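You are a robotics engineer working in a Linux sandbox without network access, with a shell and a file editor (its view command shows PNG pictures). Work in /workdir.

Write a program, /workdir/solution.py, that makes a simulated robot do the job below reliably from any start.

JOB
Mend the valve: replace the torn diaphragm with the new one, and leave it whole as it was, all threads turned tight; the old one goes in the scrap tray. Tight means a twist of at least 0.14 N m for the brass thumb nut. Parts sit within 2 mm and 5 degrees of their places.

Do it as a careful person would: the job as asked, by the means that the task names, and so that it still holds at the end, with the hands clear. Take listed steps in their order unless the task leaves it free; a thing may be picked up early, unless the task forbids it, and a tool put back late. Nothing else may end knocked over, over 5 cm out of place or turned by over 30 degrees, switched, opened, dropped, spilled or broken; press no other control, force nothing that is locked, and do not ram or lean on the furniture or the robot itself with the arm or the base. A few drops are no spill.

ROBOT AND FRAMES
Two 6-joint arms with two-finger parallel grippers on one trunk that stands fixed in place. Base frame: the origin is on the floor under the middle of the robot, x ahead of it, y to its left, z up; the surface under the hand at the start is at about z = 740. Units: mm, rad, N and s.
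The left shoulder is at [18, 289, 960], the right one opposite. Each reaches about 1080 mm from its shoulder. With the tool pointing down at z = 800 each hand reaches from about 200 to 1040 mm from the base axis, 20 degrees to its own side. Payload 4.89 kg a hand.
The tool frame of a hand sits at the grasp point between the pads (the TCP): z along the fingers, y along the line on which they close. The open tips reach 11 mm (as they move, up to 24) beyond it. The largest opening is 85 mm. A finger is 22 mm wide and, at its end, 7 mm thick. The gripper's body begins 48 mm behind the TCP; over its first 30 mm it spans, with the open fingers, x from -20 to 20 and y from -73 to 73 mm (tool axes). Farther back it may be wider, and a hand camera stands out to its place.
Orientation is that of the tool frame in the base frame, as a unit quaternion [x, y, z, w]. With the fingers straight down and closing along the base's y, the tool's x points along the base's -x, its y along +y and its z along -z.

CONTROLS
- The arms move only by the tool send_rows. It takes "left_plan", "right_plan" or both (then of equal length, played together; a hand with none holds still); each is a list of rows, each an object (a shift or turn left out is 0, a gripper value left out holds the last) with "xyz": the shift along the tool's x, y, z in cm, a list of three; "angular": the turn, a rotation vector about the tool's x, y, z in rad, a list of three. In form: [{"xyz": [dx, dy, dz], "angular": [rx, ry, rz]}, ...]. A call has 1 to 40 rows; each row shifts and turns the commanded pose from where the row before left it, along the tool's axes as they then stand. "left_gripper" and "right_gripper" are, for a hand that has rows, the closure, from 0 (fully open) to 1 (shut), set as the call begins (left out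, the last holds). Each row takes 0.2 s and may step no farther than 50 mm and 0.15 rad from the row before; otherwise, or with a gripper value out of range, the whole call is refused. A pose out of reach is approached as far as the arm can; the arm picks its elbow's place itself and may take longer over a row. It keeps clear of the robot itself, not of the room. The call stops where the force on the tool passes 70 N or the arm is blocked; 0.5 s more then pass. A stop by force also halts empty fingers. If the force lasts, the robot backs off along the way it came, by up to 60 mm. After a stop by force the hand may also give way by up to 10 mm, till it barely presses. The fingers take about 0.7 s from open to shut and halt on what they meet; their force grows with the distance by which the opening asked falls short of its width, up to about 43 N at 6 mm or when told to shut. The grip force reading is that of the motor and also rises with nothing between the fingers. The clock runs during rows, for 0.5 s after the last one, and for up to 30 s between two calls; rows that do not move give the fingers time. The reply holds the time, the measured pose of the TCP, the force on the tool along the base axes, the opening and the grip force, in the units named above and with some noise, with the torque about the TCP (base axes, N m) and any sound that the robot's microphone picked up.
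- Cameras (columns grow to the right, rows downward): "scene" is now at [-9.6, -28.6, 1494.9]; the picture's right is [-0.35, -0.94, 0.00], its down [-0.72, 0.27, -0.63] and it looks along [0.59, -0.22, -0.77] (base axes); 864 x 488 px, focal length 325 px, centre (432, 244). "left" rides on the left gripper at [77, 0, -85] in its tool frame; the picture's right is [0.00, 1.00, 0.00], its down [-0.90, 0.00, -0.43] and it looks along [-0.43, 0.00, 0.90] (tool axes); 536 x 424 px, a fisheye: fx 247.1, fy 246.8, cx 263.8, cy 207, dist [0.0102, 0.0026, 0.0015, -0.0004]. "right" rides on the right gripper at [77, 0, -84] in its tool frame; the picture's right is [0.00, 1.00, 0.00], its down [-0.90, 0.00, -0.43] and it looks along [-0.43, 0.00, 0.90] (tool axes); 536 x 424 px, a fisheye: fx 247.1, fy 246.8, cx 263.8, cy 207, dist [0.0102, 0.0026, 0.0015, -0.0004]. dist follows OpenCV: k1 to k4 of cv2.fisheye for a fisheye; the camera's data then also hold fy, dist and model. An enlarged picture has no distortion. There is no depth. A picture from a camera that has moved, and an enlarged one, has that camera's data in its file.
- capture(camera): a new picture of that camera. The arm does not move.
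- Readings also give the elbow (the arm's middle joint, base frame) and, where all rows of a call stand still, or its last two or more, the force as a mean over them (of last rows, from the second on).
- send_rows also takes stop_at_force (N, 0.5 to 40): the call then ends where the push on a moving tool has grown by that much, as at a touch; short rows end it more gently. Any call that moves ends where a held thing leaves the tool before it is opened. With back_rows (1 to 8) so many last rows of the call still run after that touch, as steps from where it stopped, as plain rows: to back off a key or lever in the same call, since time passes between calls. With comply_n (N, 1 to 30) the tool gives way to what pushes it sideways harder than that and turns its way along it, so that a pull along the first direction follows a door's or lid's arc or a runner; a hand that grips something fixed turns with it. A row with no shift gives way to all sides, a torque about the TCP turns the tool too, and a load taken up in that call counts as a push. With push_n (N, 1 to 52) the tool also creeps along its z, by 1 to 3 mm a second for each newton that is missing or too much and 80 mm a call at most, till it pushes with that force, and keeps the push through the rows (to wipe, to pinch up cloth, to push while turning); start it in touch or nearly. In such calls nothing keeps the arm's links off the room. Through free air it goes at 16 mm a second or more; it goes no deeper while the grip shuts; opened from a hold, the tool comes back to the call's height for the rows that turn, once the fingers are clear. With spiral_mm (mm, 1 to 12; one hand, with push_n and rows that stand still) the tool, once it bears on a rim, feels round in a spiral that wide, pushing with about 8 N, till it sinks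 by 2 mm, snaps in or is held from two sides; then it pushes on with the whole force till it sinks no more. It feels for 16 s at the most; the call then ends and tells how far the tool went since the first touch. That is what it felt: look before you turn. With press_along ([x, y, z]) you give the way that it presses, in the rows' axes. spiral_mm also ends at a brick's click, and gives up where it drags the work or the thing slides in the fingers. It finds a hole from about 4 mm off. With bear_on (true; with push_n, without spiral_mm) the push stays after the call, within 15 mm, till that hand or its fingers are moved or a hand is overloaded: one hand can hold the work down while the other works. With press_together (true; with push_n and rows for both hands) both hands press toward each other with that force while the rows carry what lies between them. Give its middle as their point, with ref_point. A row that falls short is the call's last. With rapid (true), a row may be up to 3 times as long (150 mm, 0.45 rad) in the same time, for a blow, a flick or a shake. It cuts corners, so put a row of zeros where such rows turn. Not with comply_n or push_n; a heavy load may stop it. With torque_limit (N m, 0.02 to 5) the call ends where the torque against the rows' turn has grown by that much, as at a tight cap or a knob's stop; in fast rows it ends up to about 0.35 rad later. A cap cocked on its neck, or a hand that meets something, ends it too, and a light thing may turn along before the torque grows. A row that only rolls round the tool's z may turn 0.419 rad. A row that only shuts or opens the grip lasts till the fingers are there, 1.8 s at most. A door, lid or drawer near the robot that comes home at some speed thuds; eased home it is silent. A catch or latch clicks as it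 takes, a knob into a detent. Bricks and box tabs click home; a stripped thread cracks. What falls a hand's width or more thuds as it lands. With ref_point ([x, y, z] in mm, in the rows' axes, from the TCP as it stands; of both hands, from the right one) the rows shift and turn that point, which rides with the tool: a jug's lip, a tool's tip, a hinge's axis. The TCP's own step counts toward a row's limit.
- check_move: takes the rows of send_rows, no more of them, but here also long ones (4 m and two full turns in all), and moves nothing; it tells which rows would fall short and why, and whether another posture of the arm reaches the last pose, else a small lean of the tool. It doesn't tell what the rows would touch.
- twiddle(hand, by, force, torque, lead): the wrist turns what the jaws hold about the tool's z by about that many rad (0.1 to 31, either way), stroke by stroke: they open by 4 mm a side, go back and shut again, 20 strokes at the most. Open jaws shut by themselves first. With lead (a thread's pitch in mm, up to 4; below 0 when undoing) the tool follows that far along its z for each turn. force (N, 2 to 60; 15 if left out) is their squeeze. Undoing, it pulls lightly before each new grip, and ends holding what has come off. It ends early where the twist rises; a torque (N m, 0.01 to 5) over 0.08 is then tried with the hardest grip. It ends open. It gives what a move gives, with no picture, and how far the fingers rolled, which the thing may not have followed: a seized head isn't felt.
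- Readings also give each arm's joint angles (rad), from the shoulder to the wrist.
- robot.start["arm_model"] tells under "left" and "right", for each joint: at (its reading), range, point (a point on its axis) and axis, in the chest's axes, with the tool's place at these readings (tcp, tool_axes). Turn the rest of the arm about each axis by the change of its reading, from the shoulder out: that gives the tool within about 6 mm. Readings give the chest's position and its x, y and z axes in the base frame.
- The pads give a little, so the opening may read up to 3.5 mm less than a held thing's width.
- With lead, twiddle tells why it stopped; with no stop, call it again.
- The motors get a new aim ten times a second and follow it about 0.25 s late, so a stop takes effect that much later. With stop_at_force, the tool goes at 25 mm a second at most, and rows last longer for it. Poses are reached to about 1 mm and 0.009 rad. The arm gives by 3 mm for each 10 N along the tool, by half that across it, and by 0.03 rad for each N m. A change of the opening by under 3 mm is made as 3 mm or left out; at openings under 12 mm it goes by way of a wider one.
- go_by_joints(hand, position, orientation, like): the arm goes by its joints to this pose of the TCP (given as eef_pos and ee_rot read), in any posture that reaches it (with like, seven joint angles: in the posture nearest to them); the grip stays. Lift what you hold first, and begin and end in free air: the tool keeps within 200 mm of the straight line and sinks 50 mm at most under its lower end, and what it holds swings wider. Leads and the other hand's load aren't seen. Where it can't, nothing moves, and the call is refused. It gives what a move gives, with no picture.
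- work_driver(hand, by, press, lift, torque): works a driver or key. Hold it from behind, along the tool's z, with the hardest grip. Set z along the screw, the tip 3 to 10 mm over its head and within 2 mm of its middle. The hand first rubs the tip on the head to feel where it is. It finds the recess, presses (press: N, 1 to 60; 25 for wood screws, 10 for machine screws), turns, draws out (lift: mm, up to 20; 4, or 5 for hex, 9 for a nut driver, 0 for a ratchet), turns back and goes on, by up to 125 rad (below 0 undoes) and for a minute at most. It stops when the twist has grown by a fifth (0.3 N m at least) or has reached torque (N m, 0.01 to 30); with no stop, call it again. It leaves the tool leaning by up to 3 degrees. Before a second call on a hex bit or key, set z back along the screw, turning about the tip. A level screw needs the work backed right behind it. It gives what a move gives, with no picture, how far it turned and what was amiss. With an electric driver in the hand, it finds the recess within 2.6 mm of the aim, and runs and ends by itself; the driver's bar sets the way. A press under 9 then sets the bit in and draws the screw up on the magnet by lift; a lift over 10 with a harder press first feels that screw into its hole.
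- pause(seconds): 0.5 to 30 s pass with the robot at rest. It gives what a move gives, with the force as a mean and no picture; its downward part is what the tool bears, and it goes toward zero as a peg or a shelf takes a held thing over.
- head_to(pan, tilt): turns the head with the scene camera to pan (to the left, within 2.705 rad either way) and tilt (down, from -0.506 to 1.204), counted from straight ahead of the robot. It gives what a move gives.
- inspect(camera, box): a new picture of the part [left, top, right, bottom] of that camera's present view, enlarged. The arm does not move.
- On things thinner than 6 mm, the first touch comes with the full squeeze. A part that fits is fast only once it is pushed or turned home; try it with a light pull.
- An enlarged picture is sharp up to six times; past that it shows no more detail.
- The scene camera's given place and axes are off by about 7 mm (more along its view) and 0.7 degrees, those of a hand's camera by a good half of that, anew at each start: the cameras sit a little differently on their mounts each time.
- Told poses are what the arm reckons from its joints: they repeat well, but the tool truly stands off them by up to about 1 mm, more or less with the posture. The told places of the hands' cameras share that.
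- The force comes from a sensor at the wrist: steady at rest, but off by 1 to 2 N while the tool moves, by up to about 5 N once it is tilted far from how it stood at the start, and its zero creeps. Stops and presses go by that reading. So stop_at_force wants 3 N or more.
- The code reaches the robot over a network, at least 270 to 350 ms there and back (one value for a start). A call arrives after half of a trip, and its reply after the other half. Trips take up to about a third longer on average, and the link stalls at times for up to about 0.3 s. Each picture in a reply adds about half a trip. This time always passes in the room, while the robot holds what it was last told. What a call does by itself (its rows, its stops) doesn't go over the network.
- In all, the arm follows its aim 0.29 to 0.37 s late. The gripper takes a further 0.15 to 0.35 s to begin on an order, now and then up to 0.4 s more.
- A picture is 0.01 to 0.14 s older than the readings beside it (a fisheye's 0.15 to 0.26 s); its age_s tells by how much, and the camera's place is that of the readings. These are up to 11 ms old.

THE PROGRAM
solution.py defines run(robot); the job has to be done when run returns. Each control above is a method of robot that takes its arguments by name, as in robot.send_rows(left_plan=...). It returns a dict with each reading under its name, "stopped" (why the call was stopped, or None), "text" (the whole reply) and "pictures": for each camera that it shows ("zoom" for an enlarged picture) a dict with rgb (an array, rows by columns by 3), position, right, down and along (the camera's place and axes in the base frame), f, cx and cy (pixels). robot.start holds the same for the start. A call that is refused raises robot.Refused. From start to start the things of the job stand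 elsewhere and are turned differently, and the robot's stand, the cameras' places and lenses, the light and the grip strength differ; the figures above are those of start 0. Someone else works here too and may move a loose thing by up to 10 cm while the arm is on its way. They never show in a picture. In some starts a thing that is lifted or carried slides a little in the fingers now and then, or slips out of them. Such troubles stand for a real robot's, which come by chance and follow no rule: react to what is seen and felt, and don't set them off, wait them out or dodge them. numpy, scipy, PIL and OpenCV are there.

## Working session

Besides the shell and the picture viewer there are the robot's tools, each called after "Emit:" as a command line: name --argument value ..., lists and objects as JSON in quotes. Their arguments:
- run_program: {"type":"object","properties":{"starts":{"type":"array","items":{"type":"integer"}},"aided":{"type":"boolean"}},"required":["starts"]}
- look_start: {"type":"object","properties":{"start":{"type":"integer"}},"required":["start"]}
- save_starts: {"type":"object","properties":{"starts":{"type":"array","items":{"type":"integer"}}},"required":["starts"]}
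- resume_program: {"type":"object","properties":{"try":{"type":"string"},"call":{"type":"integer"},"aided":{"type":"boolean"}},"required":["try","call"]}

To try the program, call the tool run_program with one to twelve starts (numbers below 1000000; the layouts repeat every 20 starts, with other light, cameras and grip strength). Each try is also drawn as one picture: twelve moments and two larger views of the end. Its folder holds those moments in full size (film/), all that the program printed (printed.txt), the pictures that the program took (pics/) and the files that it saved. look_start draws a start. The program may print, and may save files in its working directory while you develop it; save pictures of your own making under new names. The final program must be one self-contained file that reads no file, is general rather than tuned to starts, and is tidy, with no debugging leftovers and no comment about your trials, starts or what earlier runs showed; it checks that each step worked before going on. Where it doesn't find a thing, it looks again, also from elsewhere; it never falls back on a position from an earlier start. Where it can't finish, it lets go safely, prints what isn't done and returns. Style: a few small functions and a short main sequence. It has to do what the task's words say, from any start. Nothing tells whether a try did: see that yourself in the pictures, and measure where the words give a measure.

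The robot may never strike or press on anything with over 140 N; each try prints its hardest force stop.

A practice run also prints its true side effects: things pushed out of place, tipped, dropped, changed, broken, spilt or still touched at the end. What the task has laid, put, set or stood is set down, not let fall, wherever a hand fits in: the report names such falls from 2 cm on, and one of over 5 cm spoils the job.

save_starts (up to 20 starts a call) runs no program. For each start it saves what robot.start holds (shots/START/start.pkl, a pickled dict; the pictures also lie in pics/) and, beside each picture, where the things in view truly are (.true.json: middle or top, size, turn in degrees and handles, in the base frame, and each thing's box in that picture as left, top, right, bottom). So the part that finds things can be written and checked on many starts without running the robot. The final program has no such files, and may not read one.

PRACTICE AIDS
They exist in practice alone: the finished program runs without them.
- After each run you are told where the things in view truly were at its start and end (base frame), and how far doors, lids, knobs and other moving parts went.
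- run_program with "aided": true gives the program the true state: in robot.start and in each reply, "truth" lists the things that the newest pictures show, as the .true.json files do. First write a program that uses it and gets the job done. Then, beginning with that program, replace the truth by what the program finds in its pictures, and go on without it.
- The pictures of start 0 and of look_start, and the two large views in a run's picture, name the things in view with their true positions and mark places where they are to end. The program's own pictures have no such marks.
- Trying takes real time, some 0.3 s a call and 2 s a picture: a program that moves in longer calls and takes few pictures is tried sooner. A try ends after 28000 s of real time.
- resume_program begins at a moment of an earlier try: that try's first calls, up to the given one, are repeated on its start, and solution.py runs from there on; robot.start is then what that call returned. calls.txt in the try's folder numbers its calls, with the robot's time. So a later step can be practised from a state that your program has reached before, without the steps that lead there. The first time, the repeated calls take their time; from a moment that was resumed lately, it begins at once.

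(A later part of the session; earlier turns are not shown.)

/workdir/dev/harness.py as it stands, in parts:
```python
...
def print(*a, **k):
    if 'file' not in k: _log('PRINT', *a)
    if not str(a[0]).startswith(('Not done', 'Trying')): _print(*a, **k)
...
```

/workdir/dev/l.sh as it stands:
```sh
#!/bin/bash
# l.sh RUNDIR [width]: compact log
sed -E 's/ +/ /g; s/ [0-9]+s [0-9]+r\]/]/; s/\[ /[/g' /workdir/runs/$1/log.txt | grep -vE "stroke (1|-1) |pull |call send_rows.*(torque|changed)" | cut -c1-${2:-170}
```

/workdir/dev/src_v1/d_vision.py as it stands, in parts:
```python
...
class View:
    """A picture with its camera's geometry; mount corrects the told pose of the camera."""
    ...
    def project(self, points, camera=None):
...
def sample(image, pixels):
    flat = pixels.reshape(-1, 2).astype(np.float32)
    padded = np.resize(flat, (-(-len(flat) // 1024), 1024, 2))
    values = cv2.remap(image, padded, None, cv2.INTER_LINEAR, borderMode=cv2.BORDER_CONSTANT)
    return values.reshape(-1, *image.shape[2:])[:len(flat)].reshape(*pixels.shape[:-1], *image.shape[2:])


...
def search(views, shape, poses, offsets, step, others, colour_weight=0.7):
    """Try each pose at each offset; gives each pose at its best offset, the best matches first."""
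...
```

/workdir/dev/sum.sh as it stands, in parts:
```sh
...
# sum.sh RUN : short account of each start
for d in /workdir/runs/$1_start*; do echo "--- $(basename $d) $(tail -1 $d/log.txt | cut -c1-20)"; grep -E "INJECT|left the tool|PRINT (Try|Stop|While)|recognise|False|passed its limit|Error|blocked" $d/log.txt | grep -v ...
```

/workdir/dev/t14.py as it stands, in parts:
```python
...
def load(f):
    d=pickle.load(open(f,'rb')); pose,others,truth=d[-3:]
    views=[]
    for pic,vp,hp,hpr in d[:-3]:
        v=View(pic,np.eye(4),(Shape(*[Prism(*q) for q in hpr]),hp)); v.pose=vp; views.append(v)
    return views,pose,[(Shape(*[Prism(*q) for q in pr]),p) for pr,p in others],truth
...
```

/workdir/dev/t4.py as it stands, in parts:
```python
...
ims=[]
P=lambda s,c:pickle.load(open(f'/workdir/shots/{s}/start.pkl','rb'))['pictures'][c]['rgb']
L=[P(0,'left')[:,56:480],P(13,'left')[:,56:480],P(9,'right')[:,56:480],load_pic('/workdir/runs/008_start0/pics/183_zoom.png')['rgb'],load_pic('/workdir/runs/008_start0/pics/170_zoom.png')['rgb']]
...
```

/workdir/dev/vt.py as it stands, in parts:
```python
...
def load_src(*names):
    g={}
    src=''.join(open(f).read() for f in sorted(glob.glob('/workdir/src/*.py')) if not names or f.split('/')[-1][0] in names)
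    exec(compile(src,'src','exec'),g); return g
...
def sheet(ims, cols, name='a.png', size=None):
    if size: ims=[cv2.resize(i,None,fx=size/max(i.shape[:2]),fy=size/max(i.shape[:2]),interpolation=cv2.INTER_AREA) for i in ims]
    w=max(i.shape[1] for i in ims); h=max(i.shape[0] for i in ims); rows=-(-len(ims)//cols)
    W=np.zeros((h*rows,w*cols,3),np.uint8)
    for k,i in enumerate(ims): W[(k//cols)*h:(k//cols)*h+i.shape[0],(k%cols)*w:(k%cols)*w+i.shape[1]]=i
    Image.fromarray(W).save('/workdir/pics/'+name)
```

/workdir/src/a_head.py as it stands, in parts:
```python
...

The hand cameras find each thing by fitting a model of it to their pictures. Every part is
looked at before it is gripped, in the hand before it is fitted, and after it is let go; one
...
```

Emit:
run_program --starts '[212,213,214,215,216,217,218,219,220,221,222,223]' --aided true

```text
start 212: the program ran to its end; ended at 1094 s after 497 calls; force stops 0; side effects: none; picture: runs/043_start212/film.png
truly, at the start (base frame, mm): new diaphragm middle [609.0, 278.0, 747.0], turned 38.0 degrees; guide plate middle [670.0, 150.0, 816.0], turned -90.0 degrees; air cylinder middle [670.0, 144.0, 837.0], turned -90.0 degrees; valve cover middle [670.0, 150.0, 862.0], turned -90.0 degrees; brass thumb nut middle [651.0, 169.0, 879.0], turned -90.0 degrees; brass thumb nut middle [689.0, 131.0, 879.0], turned -90.0 degrees; scrap top [720.0, -150.0, 744.0], turned -90.0 degrees
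truly, at the end (base frame, mm): guide plate middle [670.0, 150.0, 816.0], turned -91.0 degrees; air cylinder middle [670.0, 145.0, 837.0], turned -91.0 degrees; valve cover middle [670.0, 150.0, 862.0], turned -91.0 degrees; brass thumb nut middle [551.0, 130.0, 747.0], turned -59.0 degrees; brass thumb nut middle [550.0, 190.0, 747.0], turned -93.0 degrees; torn diaphragm middle [721.0, -149.0, 751.0], turned -90.0 degrees; scrap top [720.0, -150.0, 744.0], turned -90.0 degrees
The valve is mended.

start 213: the program ran to its end; ended at 1304 s after 569 calls; force stops 0; side effects: none; picture: runs/043_start213/film.png
truly, at the start (base frame, mm): new diaphragm middle [731.0, -85.0, 747.0], turned 53.0 degrees; guide plate middle [720.0, 50.0, 816.0], turned -90.0 degrees; air cylinder middle [720.0, 44.0, 837.0], turned -90.0 degrees; valve cover middle [720.0, 50.0, 862.0], turned -90.0 degrees; brass thumb nut middle [701.0, 69.0, 879.0], turned -90.0 degrees; brass thumb nut middle [739.0, 31.0, 879.0], turned -90.0 degrees; scrap top [770.0, -250.0, 744.0], turned -90.0 degrees
truly, at the end (base frame, mm): guide plate middle [720.0, 49.0, 816.0], turned -90.0 degrees; air cylinder middle [721.0, 45.0, 837.0], turned -90.0 degrees; valve cover middle [720.0, 50.0, 862.0], turned -90.0 degrees; brass thumb nut middle [600.0, 30.0, 747.0], turned -89.0 degrees; brass thumb nut middle [601.0, 90.0, 747.0], turned -68.0 degrees; torn diaphragm middle [769.0, -249.0, 751.0], turned -90.0 degrees; scrap top [770.0, -250.0, 744.0], turned -90.0 degrees
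The valve is mended.

start 214: the program ran to its end; ended at 1485 s after 628 calls; force stops 0; side effects: none; picture: runs/043_start214/film.png
truly, at the start (base frame, mm): new diaphragm middle [566.0, 192.0, 747.0], turned -17.0 degrees; guide plate middle [670.0, 50.0, 816.0], turned -90.0 degrees; air cylinder middle [670.0, 44.0, 837.0], turned -90.0 degrees; valve cover middle [670.0, 50.0, 862.0], turned -90.0 degrees; brass thumb nut middle [651.0, 69.0, 879.0], turned -90.0 degrees; brass thumb nut middle [689.0, 31.0, 879.0], turned -90.0 degrees; scrap top [720.0, -250.0, 744.0], turned -90.0 degrees; scrap tray middle [720.0, -250.0, 757.0], turned -90.0 degrees
truly, at the end (base frame, mm): guide plate middle [670.0, 50.0, 816.0], turned -90.0 degrees; air cylinder middle [670.0, 45.0, 837.0], turned -90.0 degrees; valve cover middle [670.0, 49.0, 862.0], turned -90.0 degrees; brass thumb nut middle [550.0, 30.0, 747.0], turned -69.0 degrees; brass thumb nut middle [550.0, 90.0, 747.0], turned -69.0 degrees; torn diaphragm middle [719.0, -250.0, 751.0], turned -91.0 degrees; scrap top [720.0, -250.0, 744.0], turned -90.0 degrees
The valve is mended.

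start 215: the program ran to its end; ended at 1511 s after 644 calls; force stops 0; side effects: none; picture: runs/043_start215/film.png
truly, at the start (base frame, mm): new diaphragm middle [609.0, 109.0, 747.0], turned -36.0 degrees; guide plate middle [720.0, 50.0, 816.0], turned -90.0 degrees; air cylinder middle [720.0, 44.0, 837.0], turned -90.0 degrees; valve cover middle [720.0, 50.0, 862.0], turned -90.0 degrees; brass thumb nut middle [701.0, 69.0, 879.0], turned -90.0 degrees; brass thumb nut middle [739.0, 31.0, 879.0], turned -90.0 degrees; scrap top [770.0, -250.0, 744.0], turned -90.0 degrees
truly, at the end (base frame, mm): guide plate middle [720.0, 49.0, 816.0], turned -90.0 degrees; air cylinder middle [720.0, 44.0, 837.0], turned -90.0 degrees; valve cover middle [720.0, 49.0, 862.0], turned -90.0 degrees; brass thumb nut middle [601.0, 29.0, 747.0], turned -76.0 degrees; brass thumb nut middle [641.0, -51.0, 747.0], turned -69.0 degrees; torn diaphragm middle [769.0, -251.0, 751.0], turned -90.0 degrees; scrap top [770.0, -250.0, 744.0], turned -90.0 degrees
The valve is mended.

start 216: the program ran to its end; ended at 1020 s after 493 calls; force stops 0; side effects: none; picture: runs/043_start216/film.png
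truly, at the start (base frame, mm): new diaphragm middle [543.0, 153.0, 747.0], turned -70.0 degrees; guide plate middle [620.0, 0.0, 816.0], turned -90.0 degrees; air cylinder middle [620.0, -6.0, 837.0], turned -90.0 degrees; valve cover middle [620.0, 0.0, 862.0], turned -90.0 degrees; brass thumb nut middle [601.0, 19.0, 879.0], turned -90.0 degrees; brass thumb nut middle [639.0, -19.0, 879.0], turned -90.0 degrees; scrap top [670.0, -300.0, 744.0], turned -90.0 degrees; scrap tray middle [670.0, -300.0, 757.0], turned -90.0 degrees; leaflet middle [895.0, 92.0, 873.0], turned -99.0 degrees
truly, at the end (base frame, mm): guide plate middle [620.0, 0.0, 816.0], turned -90.0 degrees; air cylinder middle [620.0, -6.0, 837.0], turned -90.0 degrees; valve cover middle [620.0, -1.0, 862.0], turned -90.0 degrees; brass thumb nut middle [500.0, -20.0, 747.0], turned -74.0 degrees; brass thumb nut middle [501.0, 39.0, 747.0], turned -77.0 degrees; torn diaphragm middle [670.0, -300.0, 751.0], turned -90.0 degrees; scrap top [670.0, -300.0, 744.0], turned -90.0 degrees
The valve is mended.

start 217: the program ran to its end; ended at 1208 s after 547 calls; force stops 0; side effects: none; picture: runs/043_start217/film.png
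truly, at the start (base frame, mm): new diaphragm middle [735.0, -40.0, 747.0], turned -40.0 degrees; guide plate middle [620.0, 0.0, 816.0], turned -90.0 degrees; air cylinder middle [620.0, -6.0, 837.0], turned -90.0 degrees; valve cover middle [620.0, 0.0, 862.0], turned -90.0 degrees; brass thumb nut middle [601.0, 19.0, 879.0], turned -90.0 degrees; brass thumb nut middle [639.0, -19.0, 879.0], turned -90.0 degrees; scrap top [670.0, -300.0, 744.0], turned -90.0 degrees; scrap tray middle [670.0, -300.0, 757.0], turned -90.0 degrees
truly, at the end (base frame, mm): guide plate middle [620.0, 0.0, 816.0], turned -90.0 degrees; air cylinder middle [620.0, -6.0, 837.0], turned -90.0 degrees; valve cover middle [621.0, 0.0, 862.0], turned -90.0 degrees; brass thumb nut middle [500.0, -20.0, 747.0], turned -74.0 degrees; brass thumb nut middle [501.0, 40.0, 747.0], turned -75.0 degrees; torn diaphragm middle [669.0, -300.0, 751.0], turned -90.0 degrees; scrap top [670.0, -300.0, 744.0], turned -90.0 degrees
The valve is mended.

start 218: the program ran to its end; ended at 1500 s after 603 calls; force stops 0; side effects: none; picture: runs/043_start218/film.png
truly, at the start (base frame, mm): new diaphragm middle [647.0, 279.0, 747.0], turned 115.0 degrees; guide plate middle [720.0, 100.0, 816.0], turned -90.0 degrees; air cylinder middle [720.0, 94.0, 837.0], turned -90.0 degrees; valve cover middle [720.0, 100.0, 862.0], turned -90.0 degrees; brass thumb nut middle [701.0, 119.0, 879.0], turned -90.0 degrees; brass thumb nut middle [739.0, 81.0, 879.0], turned -90.0 degrees; scrap top [770.0, -200.0, 744.0], turned -90.0 degrees; scrap tray middle [770.0, -200.0, 757.0], turned -90.0 degrees
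truly, at the end (base frame, mm): guide plate middle [720.0, 100.0, 816.0], turned -90.0 degrees; air cylinder middle [720.0, 95.0, 837.0], turned -90.0 degrees; valve cover middle [719.0, 100.0, 862.0], turned -90.0 degrees; brass thumb nut middle [600.0, 79.0, 747.0], turned -74.0 degrees; brass thumb nut middle [600.0, 139.0, 747.0], turned -105.0 degrees; torn diaphragm middle [769.0, -200.0, 751.0], turned -90.0 degrees; scrap top [770.0, -200.0, 744.0], turned -90.0 degrees
The valve is mended.

start 219: the program ran to its end; ended at 1435 s after 609 calls; force stops 0; side effects: dv pad on the floor; picture: runs/043_start219/film.png
truly, at the start (base frame, mm): new diaphragm middle [483.0, -54.0, 747.0], turned -87.0 degrees; guide plate middle [620.0, 0.0, 816.0], turned -90.0 degrees; air cylinder middle [620.0, -6.0, 837.0], turned -90.0 degrees; valve cover middle [620.0, 0.0, 862.0], turned -90.0 degrees; brass thumb nut middle [601.0, 19.0, 879.0], turned -90.0 degrees; brass thumb nut middle [639.0, -19.0, 879.0], turned -90.0 degrees; scrap top [670.0, -300.0, 744.0], turned -90.0 degrees; leaflet middle [863.0, 48.0, 873.0], turned -105.0 degrees
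truly, at the end (base frame, mm): new diaphragm middle [483.0, -54.0, 747.0], turned -87.0 degrees; guide plate middle [560.0, -179.0, 746.0], turned -90.0 degrees; air cylinder middle [440.0, 74.0, 755.0], turned -90.0 degrees; valve piston middle [440.0, 80.0, 761.0], turned -90.0 degrees; stroke sleeve middle [440.0, 80.0, 768.0], turned -90.0 degrees; valve cover middle [540.0, 121.0, 750.0], turned -90.0 degrees; brass thumb nut middle [500.0, 20.0, 747.0], turned -74.0 degrees; brass thumb nut middle [540.0, -101.0, 747.0], turned -81.0 degrees; torn diaphragm middle [620.0, 0.0, 814.0], turned -90.0 degrees; scrap top [670.0, -300.0, 744.0], turned -90.0 degrees
Stopped: the thrust pad is nowhere to be seen.

start 220: the program ran to its end; ended at 1104 s after 532 calls; force stops 0; side effects: none; picture: runs/043_start220/film.png
truly, at the start (base frame, mm): new diaphragm middle [648.0, 33.0, 747.0], turned 39.0 degrees; guide plate middle [570.0, -50.0, 816.0], turned -90.0 degrees; air cylinder middle [570.0, -56.0, 837.0], turned -90.0 degrees; valve cover middle [570.0, -50.0, 862.0], turned -90.0 degrees; brass thumb nut middle [551.0, -31.0, 879.0], turned -90.0 degrees; brass thumb nut middle [589.0, -69.0, 879.0], turned -90.0 degrees; scrap top [620.0, -350.0, 744.0], turned -90.0 degrees; scrap tray middle [620.0, -350.0, 757.0], turned -90.0 degrees; leaflet middle [826.0, -26.0, 873.0], turned -98.0 degrees
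truly, at the end (base frame, mm): guide plate middle [569.0, -50.0, 816.0], turned -90.0 degrees; air cylinder middle [570.0, -56.0, 837.0], turned -90.0 degrees; valve cover middle [570.0, -50.0, 862.0], turned -90.0 degrees; brass thumb nut middle [450.0, -70.0, 747.0], turned -88.0 degrees; brass thumb nut middle [450.0, -10.0, 747.0], turned -86.0 degrees; torn diaphragm middle [620.0, -349.0, 751.0], turned -90.0 degrees; scrap top [620.0, -350.0, 744.0], turned -90.0 degrees
The valve is mended.

start 221: the program ran to its end; ended at 1080 s after 494 calls; force stops 0; side effects: none; picture: runs/043_start221/film.png
truly, at the start (base frame, mm): new diaphragm middle [673.0, 139.0, 747.0], turned 79.0 degrees; guide plate middle [770.0, 50.0, 816.0], turned -90.0 degrees; air cylinder middle [770.0, 44.0, 837.0], turned -90.0 degrees; valve cover middle [770.0, 50.0, 862.0], turned -90.0 degrees; brass thumb nut middle [751.0, 69.0, 879.0], turned -90.0 degrees; brass thumb nut middle [789.0, 31.0, 879.0], turned -90.0 degrees; scrap top [820.0, -250.0, 744.0], turned -90.0 degrees
truly, at the end (base frame, mm): guide plate middle [770.0, 49.0, 816.0], turned -90.0 degrees; air cylinder middle [770.0, 44.0, 837.0], turned -90.0 degrees; valve cover middle [770.0, 49.0, 862.0], turned -90.0 degrees; brass thumb nut middle [651.0, 29.0, 747.0], turned -75.0 degrees; brass thumb nut middle [690.0, -50.0, 747.0], turned -84.0 degrees; torn diaphragm middle [820.0, -249.0, 751.0], turned -90.0 degrees; scrap top [820.0, -250.0, 744.0], turned -90.0 degrees
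The valve is mended.

start 222: the program ran to its end; ended at 1550 s after 680 calls; force stops 0; side effects: none; picture: runs/043_start222/film.png
truly, at the start (base frame, mm): new diaphragm middle [530.0, 147.0, 747.0], turned 53.0 degrees; guide plate middle [620.0, -50.0, 816.0], turned -90.0 degrees; air cylinder middle [620.0, -56.0, 837.0], turned -90.0 degrees; valve cover middle [620.0, -50.0, 862.0], turned -90.0 degrees; brass thumb nut middle [601.0, -31.0, 879.0], turned -90.0 degrees; brass thumb nut middle [639.0, -69.0, 879.0], turned -90.0 degrees; scrap top [670.0, -350.0, 744.0], turned -90.0 degrees; scrap tray middle [670.0, -350.0, 757.0], turned -90.0 degrees
truly, at the end (base frame, mm): guide plate middle [620.0, -50.0, 816.0], turned -89.0 degrees; air cylinder middle [620.0, -56.0, 837.0], turned -91.0 degrees; valve cover middle [620.0, -51.0, 862.0], turned -90.0 degrees; brass thumb nut middle [500.0, -71.0, 747.0], turned -78.0 degrees; brass thumb nut middle [500.0, -10.0, 747.0], turned -81.0 degrees; torn diaphragm middle [670.0, -350.0, 751.0], turned -90.0 degrees; scrap top [671.0, -350.0, 744.0], turned -90.0 degrees
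The valve is mended.

start 223: the program ran to its end; ended at 1129 s after 538 calls; force stops 0; side effects: none; picture: runs/043_start223/film.png
truly, at the start (base frame, mm): new diaphragm middle [639.0, 114.0, 747.0], turned -178.0 degrees; guide plate middle [670.0, 0.0, 816.0], turned -90.0 degrees; air cylinder middle [670.0, -6.0, 837.0], turned -90.0 degrees; valve cover middle [670.0, 0.0, 862.0], turned -90.0 degrees; brass thumb nut middle [651.0, 19.0, 879.0], turned -90.0 degrees; brass thumb nut middle [689.0, -19.0, 879.0], turned -90.0 degrees; scrap top [720.0, -300.0, 744.0], turned -90.0 degrees; scrap tray middle [720.0, -300.0, 757.0], turned -90.0 degrees
truly, at the end (base frame, mm): guide plate middle [671.0, 0.0, 816.0], turned -90.0 degrees; air cylinder middle [671.0, -5.0, 837.0], turned -90.0 degrees; valve piston middle [670.0, 1.0, 845.0], turned -95.0 degrees; stroke sleeve middle [318.0, -9.0, 750.0], turned 3.0 degrees; valve cover middle [590.0, -120.0, 750.0], turned -90.0 degrees; brass thumb nut middle [550.0, -20.0, 747.0], turned -71.0 degrees; brass thumb nut middle [550.0, 40.0, 747.0], turned -72.0 degrees; torn diaphragm middle [720.0, -300.0, 751.0], turned -90.0 degrees; scrap top [720.0, -300.0, 744.0], turned -90.0 degrees
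Stopped: the stroke sleeve is nowhere to be seen.
```

```bash
cd /workdir; for s in 212 213 214 215 216 217 218 220 221 222; do echo "--- $s"; dev/l.sh 043_start$s 400 | grep -E "INJECT|PRINT (Try|Stop)|recognise (air|stroke|piston)|piston in True|(lower|take) (stroke|piston)" | sed -E 's/ at \[[^]]*\]//; s/yaw [-0-9.]*//g; s/xy.*//; s/ov[0-9]+//' | cut -c1-130 | head -14; done
```

```text
--- 212
[406] INJECT spill [490.53 269.48 849.2 ] [19.48 51.4 -0. ]
[408] PRINT Trying again: the air cylinder slipped out of the fingers.
[421] recognise air cylinder [484.37 267.64 757.04] tilt 0.0  | err [0.52 -0.17 0.57] tilt 0  agree [0.84 0.8 ] 
[433] recognise air cylinder [461.37 255.89 755.58] tilt 0.1  | err [0.54 0.03 0.68] tilt 0  agree [0.84 0.87] 
--- 213
[235] INJECT spill [660.45 190.84 886.59] [-6.85 59.49 0. ]
[237] PRINT Trying again: the air cylinder slipped out of the fingers.
[250] recognise air cylinder [652.26 192.19 757.16] None agree [0. 0.] 
[268] recognise air cylinder [723.97 95.23 762.82] None agree [0.5 0.12] 
[281] recognise air cylinder [767.75 92.35 756.12] None agree [0.44 0.25] 
[294] recognise air cylinder [613.74 208.65 757.54] tilt 0.0  | err [0.21 0.94 -0.92] tilt 0  agree [0.89 0.85] 
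[373] PRINT Trying again: the new diaphragm slipped out of the fingers.
[509] PRINT Trying again: the cover slipped out of the fingers.
--- 214
[377] PRINT Trying again: the guide plate slipped out of the fingers.
[398] PRINT Trying again: the guide plate slipped out of the fingers.
[460] INJECT spill [609.82 229.38 849.22] [-75.31 -37.19 0. ]
[462] PRINT Trying again: the air cylinder slipped out of the fingers.
[475] recognise air cylinder [611.17 224.79 756.81] None agree [0. 0.] 
[494] recognise air cylinder [665.92 91.58 763.88] None agree [0.45 0.49] 
[507] recognise air cylinder [711.34 92.96 757.1 ] None agree [0.53 0.06] 
[520] recognise air cylinder [590.29 172.88 757.96] tilt 0.2  | err [-0.5 0.07 -0.11] tilt 0  agree [0.87 0.88] 
[540] PRINT Trying again: the air cylinder does not go into its seat.
[565] recognise air cylinder [610.03 189.5 755.23] tilt 0.1  | err [0.07 -0.83 0.11] tilt 0  agree [0.86 0.87] 
--- 215
[234] INJECT spill [520.74 149.28 863.01] [-66.35 54.53 0. ]
[236] PRINT Trying again: the air cylinder slipped out of the fingers.
[249] recognise air cylinder [517.39 156.69 756.03] None agree [0. 0.] 
[268] recognise air cylinder [751.87 76.12 771.42] None agree [0.29 0. ] 
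[281] recognise air cylinder [720.74 49.28 837.56] None agree [0.51 0. ] 
[297] recognise air cylinder [735.71 13.59 763.41] None agree [0.35 0. ] 
[310] recognise air cylinder [766.23 39.76 752. ] None agree [0.38 0. ] 
[323] recognise air cylinder [398.43 367.81 756.77] tilt 0.1  | err [0.44 -0.13 0.32] tilt 0  agree [0.94 0.79] 
[335] recognise air cylinder [378.68 390.08 755.32] tilt 0.1  | err [0.65 -0.16 0.33] tilt 0  agree [0.96 0.84] 
[355] recognise stroke sleeve [378.88 390.07 770.82] None agree [0.35 0. ] 
[373] piston in True 3 [0.89 0.66] -22.0 tilt 101.8  | err [1.27 -0.66 1.09] tilt 102 
[373] recognise stroke sleeve [460.61 254.64 750.66] tilt 102.1  | err [0.74 0.15 0.42] tilt 102  agree [0.96 0.62] 
[379] take stroke sleeve [-3.73 -0. 22.76] lean 57.2 o 22.0
[385] piston in True 1 [0.87 0.74] -22.2 tilt 3.1  | err [0.51 -1.21 0.18] tilt 4 
--- 216
[405] INJECT spill [560.22 179.76 846.51] [15.56 -53.96 -0. ]
[407] PRINT Trying again: the air cylinder slipped out of the fingers.
[420] recognise air cylinder [566.9 181.31 757.19] tilt 0.0  | err [-0.08 -0.35 0.13] tilt 0  agree [0.88 0.83] 
[432] recognise air cylinder [586.86 190.5 755.13] tilt 0.1  | err [-0.15 -0.37 0.34] tilt 0  agree [0.88 0.81] 
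--- 217
[288] INJECT spill [460.3 140.09 832.28] [84.53 -42.23 0. ]
[290] PRINT Trying again: the air cylinder slipped out of the fingers.
[303] recognise air cylinder [460.9 147. 756.17] tilt 0.1  | err [0.55 -0.17 0.02] tilt 0  agree [0.86 0.86] 
[315] recognise air cylinder [477.12 167.36 755.03] tilt 0.2  | err [0.64 -0.08 -0.1 ] tilt 0  agree [0.85 0.91] 
[353] PRINT Trying again: the thrust pad slipped out of the fingers.
--- 218
[234] INJECT spill [539.82 218.77 843.54] [-26.17 -48.78 0. ]
[236] PRINT Trying again: the air cylinder slipped out of the fingers.
[249] recognise air cylinder [545.88 214.83 756.48] tilt 0.5  | err [0.31 -0.38 -0.02] tilt 0  agree [0.87 0.9 ] 
[261] recognise air cylinder [565. 187.03 756.03] tilt 0.4  | err [0.34 -0.52 -0.14] tilt 0  agree [0.87 0.89] 
[451] PRINT Trying again: the cover is not where it was.
--- 220
[350] PRINT Trying again: the thrust pad is not where it was.
[444] INJECT spill [429.5 109.64 841.77] [-16.91 -47.34 -0. ]
[446] PRINT Trying again: the air cylinder slipped out of the fingers.
[459] recognise air cylinder [435.49 107.86 756.86] tilt 0.1  | err [-0.81 -0.14 -0.2 ] tilt 0  agree [0.87 0.89] 
[471] recognise air cylinder [459.91 99.39 754.81] tilt 0.1  | err [-0.72 -0.36 -0.32] tilt 0  agree [0.88 0.9 ] 
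--- 221
[406] INJECT spill [569.63 -30.54 884.81] [-69.98 -41.99 0. ]
[408] PRINT Trying again: the air cylinder slipped out of the fingers.
[421] recognise air cylinder [571.01 -36.56 757.64] tilt 0.3  | err [-0.05 -0.34 -1.15] tilt 0  agree [0.83 0.9 ] 
[433] recognise air cylinder [580.95 -69.74 753.82] tilt 0.1  | err [-0.29 -0.17 -1.03] tilt 0  agree [0.86 0.88] 
--- 222
[404] INJECT spill [560.16 89.6 832.53] [-38.72 56.39 -0. ]
[406] PRINT Trying again: the air cylinder slipped out of the fingers.
[419] recognise air cylinder [554.99 94.64 756.34] None agree [0. 0.] 
[438] recognise air cylinder [624.82 -5.23 763.7 ] None agree [0.43 0.22] 
[451] recognise air cylinder [667.83 -9.82 755.54] None agree [0.55 0.25] 
[463] recognise air cylinder [467.86 158.67 761.05] tilt 148.4  | err [0.23 -0.42 0.33] tilt 148  agree [0.97 0.88] 
[493] recognise air cylinder [559.36 90.15 756.09] tilt 0.1  | err [0.68 0.11 0.15] tilt 0  agree [0.95 0.86] 
[505] recognise air cylinder [547.93 74.54 755.14] tilt 0.1  | err [0.55 0.09 -0.03] tilt 0  agree [0.98 0.88] 
[544] piston in True 3 [0.87 0.53] -25.8 tilt 103.5  | err [0.57 -0.3 0.05] tilt 104 
[544] recognise stroke sleeve [452.28 168.33 752.24] tilt 102.3  | err [-0.06 -0.24 0.01] tilt 102  agree [0.95 0.67] 
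[556] piston in True 3 [0.89 0.62] -25.6 tilt 103.5  | err [0.52 -0.17 0.37] tilt 104 
[556] recognise stroke sleeve [432.94 173.76 752.01] tilt 102.7  | err [0.07 -0.14 0.35] tilt 102  agree [0.95 0.65] 
[563] take stroke sleeve [22.79 0. 8.21] lean 58.3 o 32.8
[569] piston in True 1 [0.69 0.74] -23.3 tilt 2.0  | err [-0.09 0.27 2.69] tilt 1 
```

```bash
cd /workdir && echo 219; dev/l.sh 043_start219 400 | sed -n '/take_off guide/,$p' | sed -E 's/yaw [-0-9.]*//g' | cut -c1-170 | head -30; echo 223; dev/l.sh 043_start223 400 | sed -n '/INJECT/,$p' | sed -E 's/yaw [-0-9.]*//g' | cut -c1-170 | head -50
```

```text
219
[324] ===== take_off guide plate at [559.89 -178.17 746.22] tilt 0.0  | err [-0.11 0.83 0.22] tilt 0 
[324] grasp thrust pad left [619.71 0.67 836.87] [-30. 0. 0.] 26
[329] confirm thrust pad 1 at [619.85 0.55 817.22] tilt 0.0  | err [-0.15 0.55 0.22] tilt 0  True agree [0.93 1. ] ov51
[331] take thrust pad [0.3 -0. 19.58] lean 0.1 o 25.6
[334] call send_rows left [479.4 -140.5 919.4] F [0.4, -0.6, 0.0] o 18.2 thud
[334] PRINT Trying again: the thrust pad slipped out of the fingers.
[335] call send_rows left [479.3 -140.5 919.6] F [0.5, -0.2, -0.4] o 18.9 stopped in row 1 (left hand): the held thing left the tool; the comman 
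[336] call send_rows left [479. -140.5 824.9] F [0.1, -0.3, -0.6] o 85.1 thud, thud, thud, thud
[347] recognise thrust pad [479.11 -140.3 749.82] None agree [0. 0.] ov54
[365] recognise thrust pad [442.68 83.49 788.38] None agree [0. 0.] ov57
[377] recognise thrust pad [436.24 45.67 747.2 ] None agree [0. 0.] ov60
[389] recognise thrust pad [630.56 -254.85 751.23] None agree [0. 0.] ov63
[402] recognise thrust pad [619.71 0.67 817.22] None agree [0.55 1. ] ov66
[419] recognise thrust pad [633.95 -327.02 749.88] None agree [0. 0.] ov69
[432] recognise thrust pad [627.83 -315.96 778.44] None agree [0. 0.] ov72
[444] recognise thrust pad [629.71 -301.16 747.2 ] None agree [0. 0.] ov75
[459] recognise thrust pad [661.75 -285.4 756.06] None agree [0. 0.] ov78
[471] recognise thrust pad [706.41 -232.64 779.45] None agree [0. 0.] ov81
[484] recognise thrust pad [712.4 -282.84 775.67] None agree [0. 0.] ov84
[500] recognise thrust pad [666.28 -232.09 781.64] None agree [0. 0.] ov87
[513] recognise thrust pad [661.47 -308.94 748.86] None agree [0. 0.] ov90
[526] recognise thrust pad [661.7 -264.11 761.19] None agree [0. 0.] ov93
[541] recognise thrust pad [630.68 -278.68 747.2 ] None agree [0. 0.] ov96
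[554] recognise thrust pad [716.65 -305.1 768.76] None agree [0.3 0.33] ov99
[566] recognise thrust pad [706.22 -258.49 777.77] None agree [0. 0.] ov102
[582] recognise thrust pad [690.79 -235.45 747.45] None agree [0. 0.] ov105
[595] recognise thrust pad [634.71 -353.69 747.2 ] None agree [0. 0.] ov108
[608] recognise thrust pad [666.12 -234.61 747.2 ] None agree [0. 0.] ov111
[608] take_off raised the thrust pad is nowhere to be seen
[608] PRINT Stopped: the thrust pad is nowhere to be seen.
223
[406] INJECT spill [510.58 120.05 839.28] [56.41 61.74 0. ]
[408] PRINT Trying again: the air cylinder slipped out of the fingers.
[421] recognise air cylinder [506.05 112.3 756.38] None agree [0. 0.] ov61
[439] recognise air cylinder [437.33 37.53 759.71] at [449.55 35.78 774.46] tilt 90.0  | err [0.55 -0.22 0.46] tilt 90  agree [0.96 0.68] ov64
[439] grasp air cylinder left [445.84 29.2 773.32] [-119.18 60. 0.27] 56
[443] confirm air cylinder 1 at [449.36 35.29 774.46] tilt 90.0  | err [0.36 -0.71 0.46] tilt 90  True agree [1. 0.83] ov65
[445] take air cylinder [1.96 0. 8.5 ] lean -29.9 o 56.0
[451] hold air cylinder [0.72 0. 8.39] lean -29.9 err [0.41 0.01 0.57] tilt 0  True agree [0.95 0.8 ] ov66
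[453] lower air cylinder 0.24 xy [0.37 -0.66] F [-1.3 -1.6 0. ]
[458] confirm air cylinder 1 at [614.52 144.97 755.88] tilt 0.0  | err [0.52 0.97 0.88] tilt 0  True agree [1. 0.84] ov67
[458] grasp air cylinder left [611.83 140.17 764.61] [60.65 0. 0. ] 56
[462] confirm air cylinder 1 at [614.46 144.49 755.88] tilt 0.0  | err [0.46 0.49 0.88] tilt 0  True agree [1. 0.98] ov68
[464] take air cylinder [-0.33 -0. 8.83] lean -0.2 o 56.0
[470] hold air cylinder [-0.4 -0. 9.05] lean -0.1 err [0.28 0.17 1.08] tilt 0  True agree [0.92 0.92] ov69
[474] lower air cylinder -0.13 xy [-0.3 -0.56] F [-0.6 -3.8 -1.8]
[474] inserted at [670.57 -5.45 837.88] tilt 0.0  | err [-0.43 -0.45 0.88] tilt 0 
[484] confirm air cylinder 2 at [671.03 -4.92 838.26] tilt 0.0  | err [0.03 0.08 1.26] tilt 0  True agree [1. 0.85] ov71
[484] ===== put_in air cylinder at [671.03 -4.92 838.26] tilt 0.0  | err [0.03 0.08 1.26] tilt 0 
[492] confirm stroke sleeve 2 at [665.39 2.17 853.95] tilt 1.4  | err [347.39 11.17 103.95] tilt 90  False agree [0.43 0.06] ov73
[504] piston in False 3 [0.32 0.39] 0.0 at [673.68 -2.69 848.91] tilt 88.1  | err [3.68 -3.69 3.91] tilt 0 
[504] piston in False 3 [0.23 0.35] 0.0 at [661.95 5.9 854.51] tilt 92.6  | err [-8.05 4.9 9.51] tilt 0 
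[504] recognise stroke sleeve [671.03 0.58 853.76] None agree [0.48 0.02] ov76
[522] piston in False 3 [0.31 0.37] 0.0 at [674.7 -2.66 850.02] tilt 84.9  | err [4.7 -3.66 5.02] tilt 0 
[522] piston in False 3 [0.22 0.33] 0.0 at [661.88 5.96 854.2 ] tilt 92.2  | err [-8.12 4.96 9.2 ] tilt 0 
[522] recognise stroke sleeve [670.58 0.05 853.38] None agree [0.53 0. ] ov79
[537] look_into raised the stroke sleeve is nowhere to be seen
[537] PRINT Stopped: the stroke sleeve is nowhere to be seen.
[537] PRINT Not done: look into the air cylinder.
[537] PRINT Not done: put in the piston.
[537] PRINT Not done: put on piston the stroke sleeve.
[537] PRINT Not done: put in the cover.
[538] end
```

```bash
cd /workdir/dev && cat > bench_ext.py <<'EOF'
from vt import *
G=load_src(); globals().update(G)
ims=[]
for s in (0,3,7,12,15,19):
    d=pickle.load(open(f'/workdir/shots/{s}/start.pkl','rb'))
    tr=json.load(open(f'/workdir/shots/{s}/pics/000_scene.true.json'))
    tr=tr if isinstance(tr,list) else tr.get('things',tr)
    V=np.array([t['centre'] for t in tr if 'cover' in t['name']][0]); V[2]=740
    v=View(d['pictures']['scene'],np.eye(4),None)
    xs=np.arange(600,-600,-3.);ys=np.arange(900,-900,-3.)
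    P=np.stack(np.meshgrid(xs,ys,indexing='ij'),-1); P=np.dstack([P,np.zeros(P.shape[:2])])+V
    im=sample(d['pictures']['scene']['rgb'],v.project(P)).copy()
    for k in range(-500,600,100): cv2.line(im,(0,(600-k)//3),(12,(600-k)//3),(255,0,255),1); cv2.putText(im,str(k),(14,(600-k)//3+4),0,.35,(255,0,255))
    for k in range(-800,900,200): cv2.line(im,((900-k)//3,0),((900-k)//3,12),(255,0,255),1); cv2.putText(im,str(k),((900-k)//3-10,24),0,.35,(255,0,255))
    ims.append(im); print(s,V)
sheet(ims,2)
EOF
python3 bench_ext.py; cat > slips.py <<'EOF'
import glob,re,numpy as np
for f in sorted(glob.glob('/workdir/runs/0[34]*/log.txt')):
    L=open(f).read().split('\n'); V=None
    for i,l in enumerate(L):
        m=re.search(r'calibrate left \[([^\]]*)\]',l)
        if m: V=np.array(m[1].split(),float)
        m=re.search(r'PRINT Trying again: the (.*) slipped',l)
        if not m or V is None or any('INJECT' in x for x in L[max(0,i-4):i]): continue
        n=int(l[1:5]); t=float(l[6:11]); tk=[x for x in L[:i] if ' take '+m[1] in x][-1]
        c=[x for x in L[max(0,i-3):i+3] if 'call send_rows' in x]
        p=np.array(re.search(r'(left|right) \[([^\]]*)\]',c[0])[2].split(),float)-V if c else None
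        e=next((x for x in L[i:] if 'recognise '+m[1] in x and 'err' in x),None)
        e=e and (np.array(re.search(r' at \[([^\]]*)\]',e)[1].split(),float)-V).round()
        g=[x for x in L[:i] if ' grasp '+m[1] in x][-1]; g=(np.array(re.search(r'(left|right) \[([^\]]*)\]',g)[2].split(),float)-V).round()
        print(f[14:26],m[1][:12].ljust(12),'calls',n-int(tk[1:5]),'s',t-float(tk[6:11]),'from',g,'hand',p is not None and p.round(),'found',e)
EOF
python3 slips.py
```

```text
0 [570. -50. 740.]
3 [670.   0. 740.]
7 [720. -50. 740.]
12 [670. 150. 740.]
15 [720.  50. 740.]
19 [620.   0. 740.]
032_start141 thrust pad   calls 1 s 2.0 from [-116.   93.   27.] hand [-116.   94.   51.] found [-116.   92.    7.]
032_start141 thrust pad   calls 2 s 5.0 from [-116.   92.   27.] hand [-116.   93.  122.] found [-107.  118.   13.]
032_start151 back thumb n calls 3 s 8.0 from [ -6.  -0. 159.] hand [-108.   54.   84.] found [-201.  150.   10.]
033_start153 air cylinder calls 1 s 2.0 from [  0.   0. 106.] hand [  0.  -0. 146.] found [-0. -5. 97.]
033_start153 front thumb  calls 1 s 1.0 from [-120.  -20.   27.] hand [-120.  -19.   52.] found [-120.  -19.    7.]
033_start154 guide plate  calls 1 s 3.0 from [ 0.  0. 93.] hand [ -0.  -0. 142.] found [ 1. -0. 76.]
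033_start154 back thumb n calls 3 s 7.0 from [-120.   40.   27.] hand [-56.  11. 184.] found [-233. -103.    7.]
033_start157 thrust pad   calls 4 s 11.0 from [ 0.  0. 97.] hand [-139.  100.   72.] found [-126.  109.    7.]
033_start158 thrust pad   calls 1 s 2.0 from [ 0.  0. 97.] hand [ -0.  -0. 122.] found [-1.  0. 77.]
033_start162 thrust pad   calls 1 s 2.0 from [-0. -1. 96.] hand [ -0.  -1. 129.] found [ 0. -1. 77.]
033_start163 cover        calls 1 s 2.0 from [  0.   0. 135.] hand [ -0.   0. 162.] found [ -0.  -0. 122.]
034_start165 air cylinder calls 1 s 2.0 from [  0.   0. 106.] hand [ -1.   0. 140.] found [-1. -6. 97.]
034_start165 new diaphrag calls 3 s 6.0 from [  1. 147.  29.] hand [  0.  81. 175.] found [  0. 115.   7.]
034_start165 back thumb n calls 2 s 6.0 from [-120.  -22.   27.] hand [-121.  -21.  184.] found [-120.  -23.    8.]
034_start166 back thumb n calls 3 s 7.0 from [ -81. -100.   27.] hand [-47. -73. 183.] found [-54. -79.   7.]
035_start177 back thumb n calls 3 s 7.0 from [ 19. -19. 159.] hand [-120.   40.   90.] found [-119.   40.    8.]
035_start177 thrust pad   calls 4 s 11.0 from [ 0.  0. 97.] hand [-139.  100.   80.] found [-112.  247.   13.]
035_start179 back thumb n calls 3 s 6.0 from [ 19. -19. 159.] hand [ -80. -100.   72.] found [-80. -99.   8.]
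035_start183 cover        calls 1 s 2.0 from [ -60. -140.   22.] hand [ -59. -140.   47.] found [ -63. -140.   10.]
035_start184 cover        calls 2 s 5.0 from [ -60. -140.   23.] hand [ -60. -140.  181.] found [ -56. -139.   10.]
036_start197 thrust pad   calls 4 s 10.0 from [ 0.  0. 97.] hand [-140.  100.   85.] found [-227.   31.    7.]
036_start197 back thumb n calls 2 s 5.0 from [ -80. -100.   27.] hand [ -79. -100.  152.] found [ -79. -101.    8.]
043_start213 new diaphrag calls 2 s 4.0 from [  11. -135.   29.] hand [  10. -135.  174.] found [  11. -136.    7.]
043_start213 cover        calls 2 s 5.0 from [ -80. -120.   23.] hand [ -80. -120.  143.] found [ -79. -130.   28.]
043_start214 guide plate  calls 2 s 3.0 from [-201.   21.   23.] hand [-201.   21.   51.] found [-201.   21.    6.]
043_start214 guide plate  calls 2 s 4.0 from [-201.   21.   23.] hand [-202.   22.  179.] found [-216.   -0.    6.]
043_start217 thrust pad   calls 3 s 9.0 from [ 0.  0. 97.] hand [-160.  -80.  179.] found [-104.  -69.    7.]
043_start219 thrust pad   calls 3 s 9.0 from [ 0.  0. 97.] hand [-140. -141.  179.] found None
```

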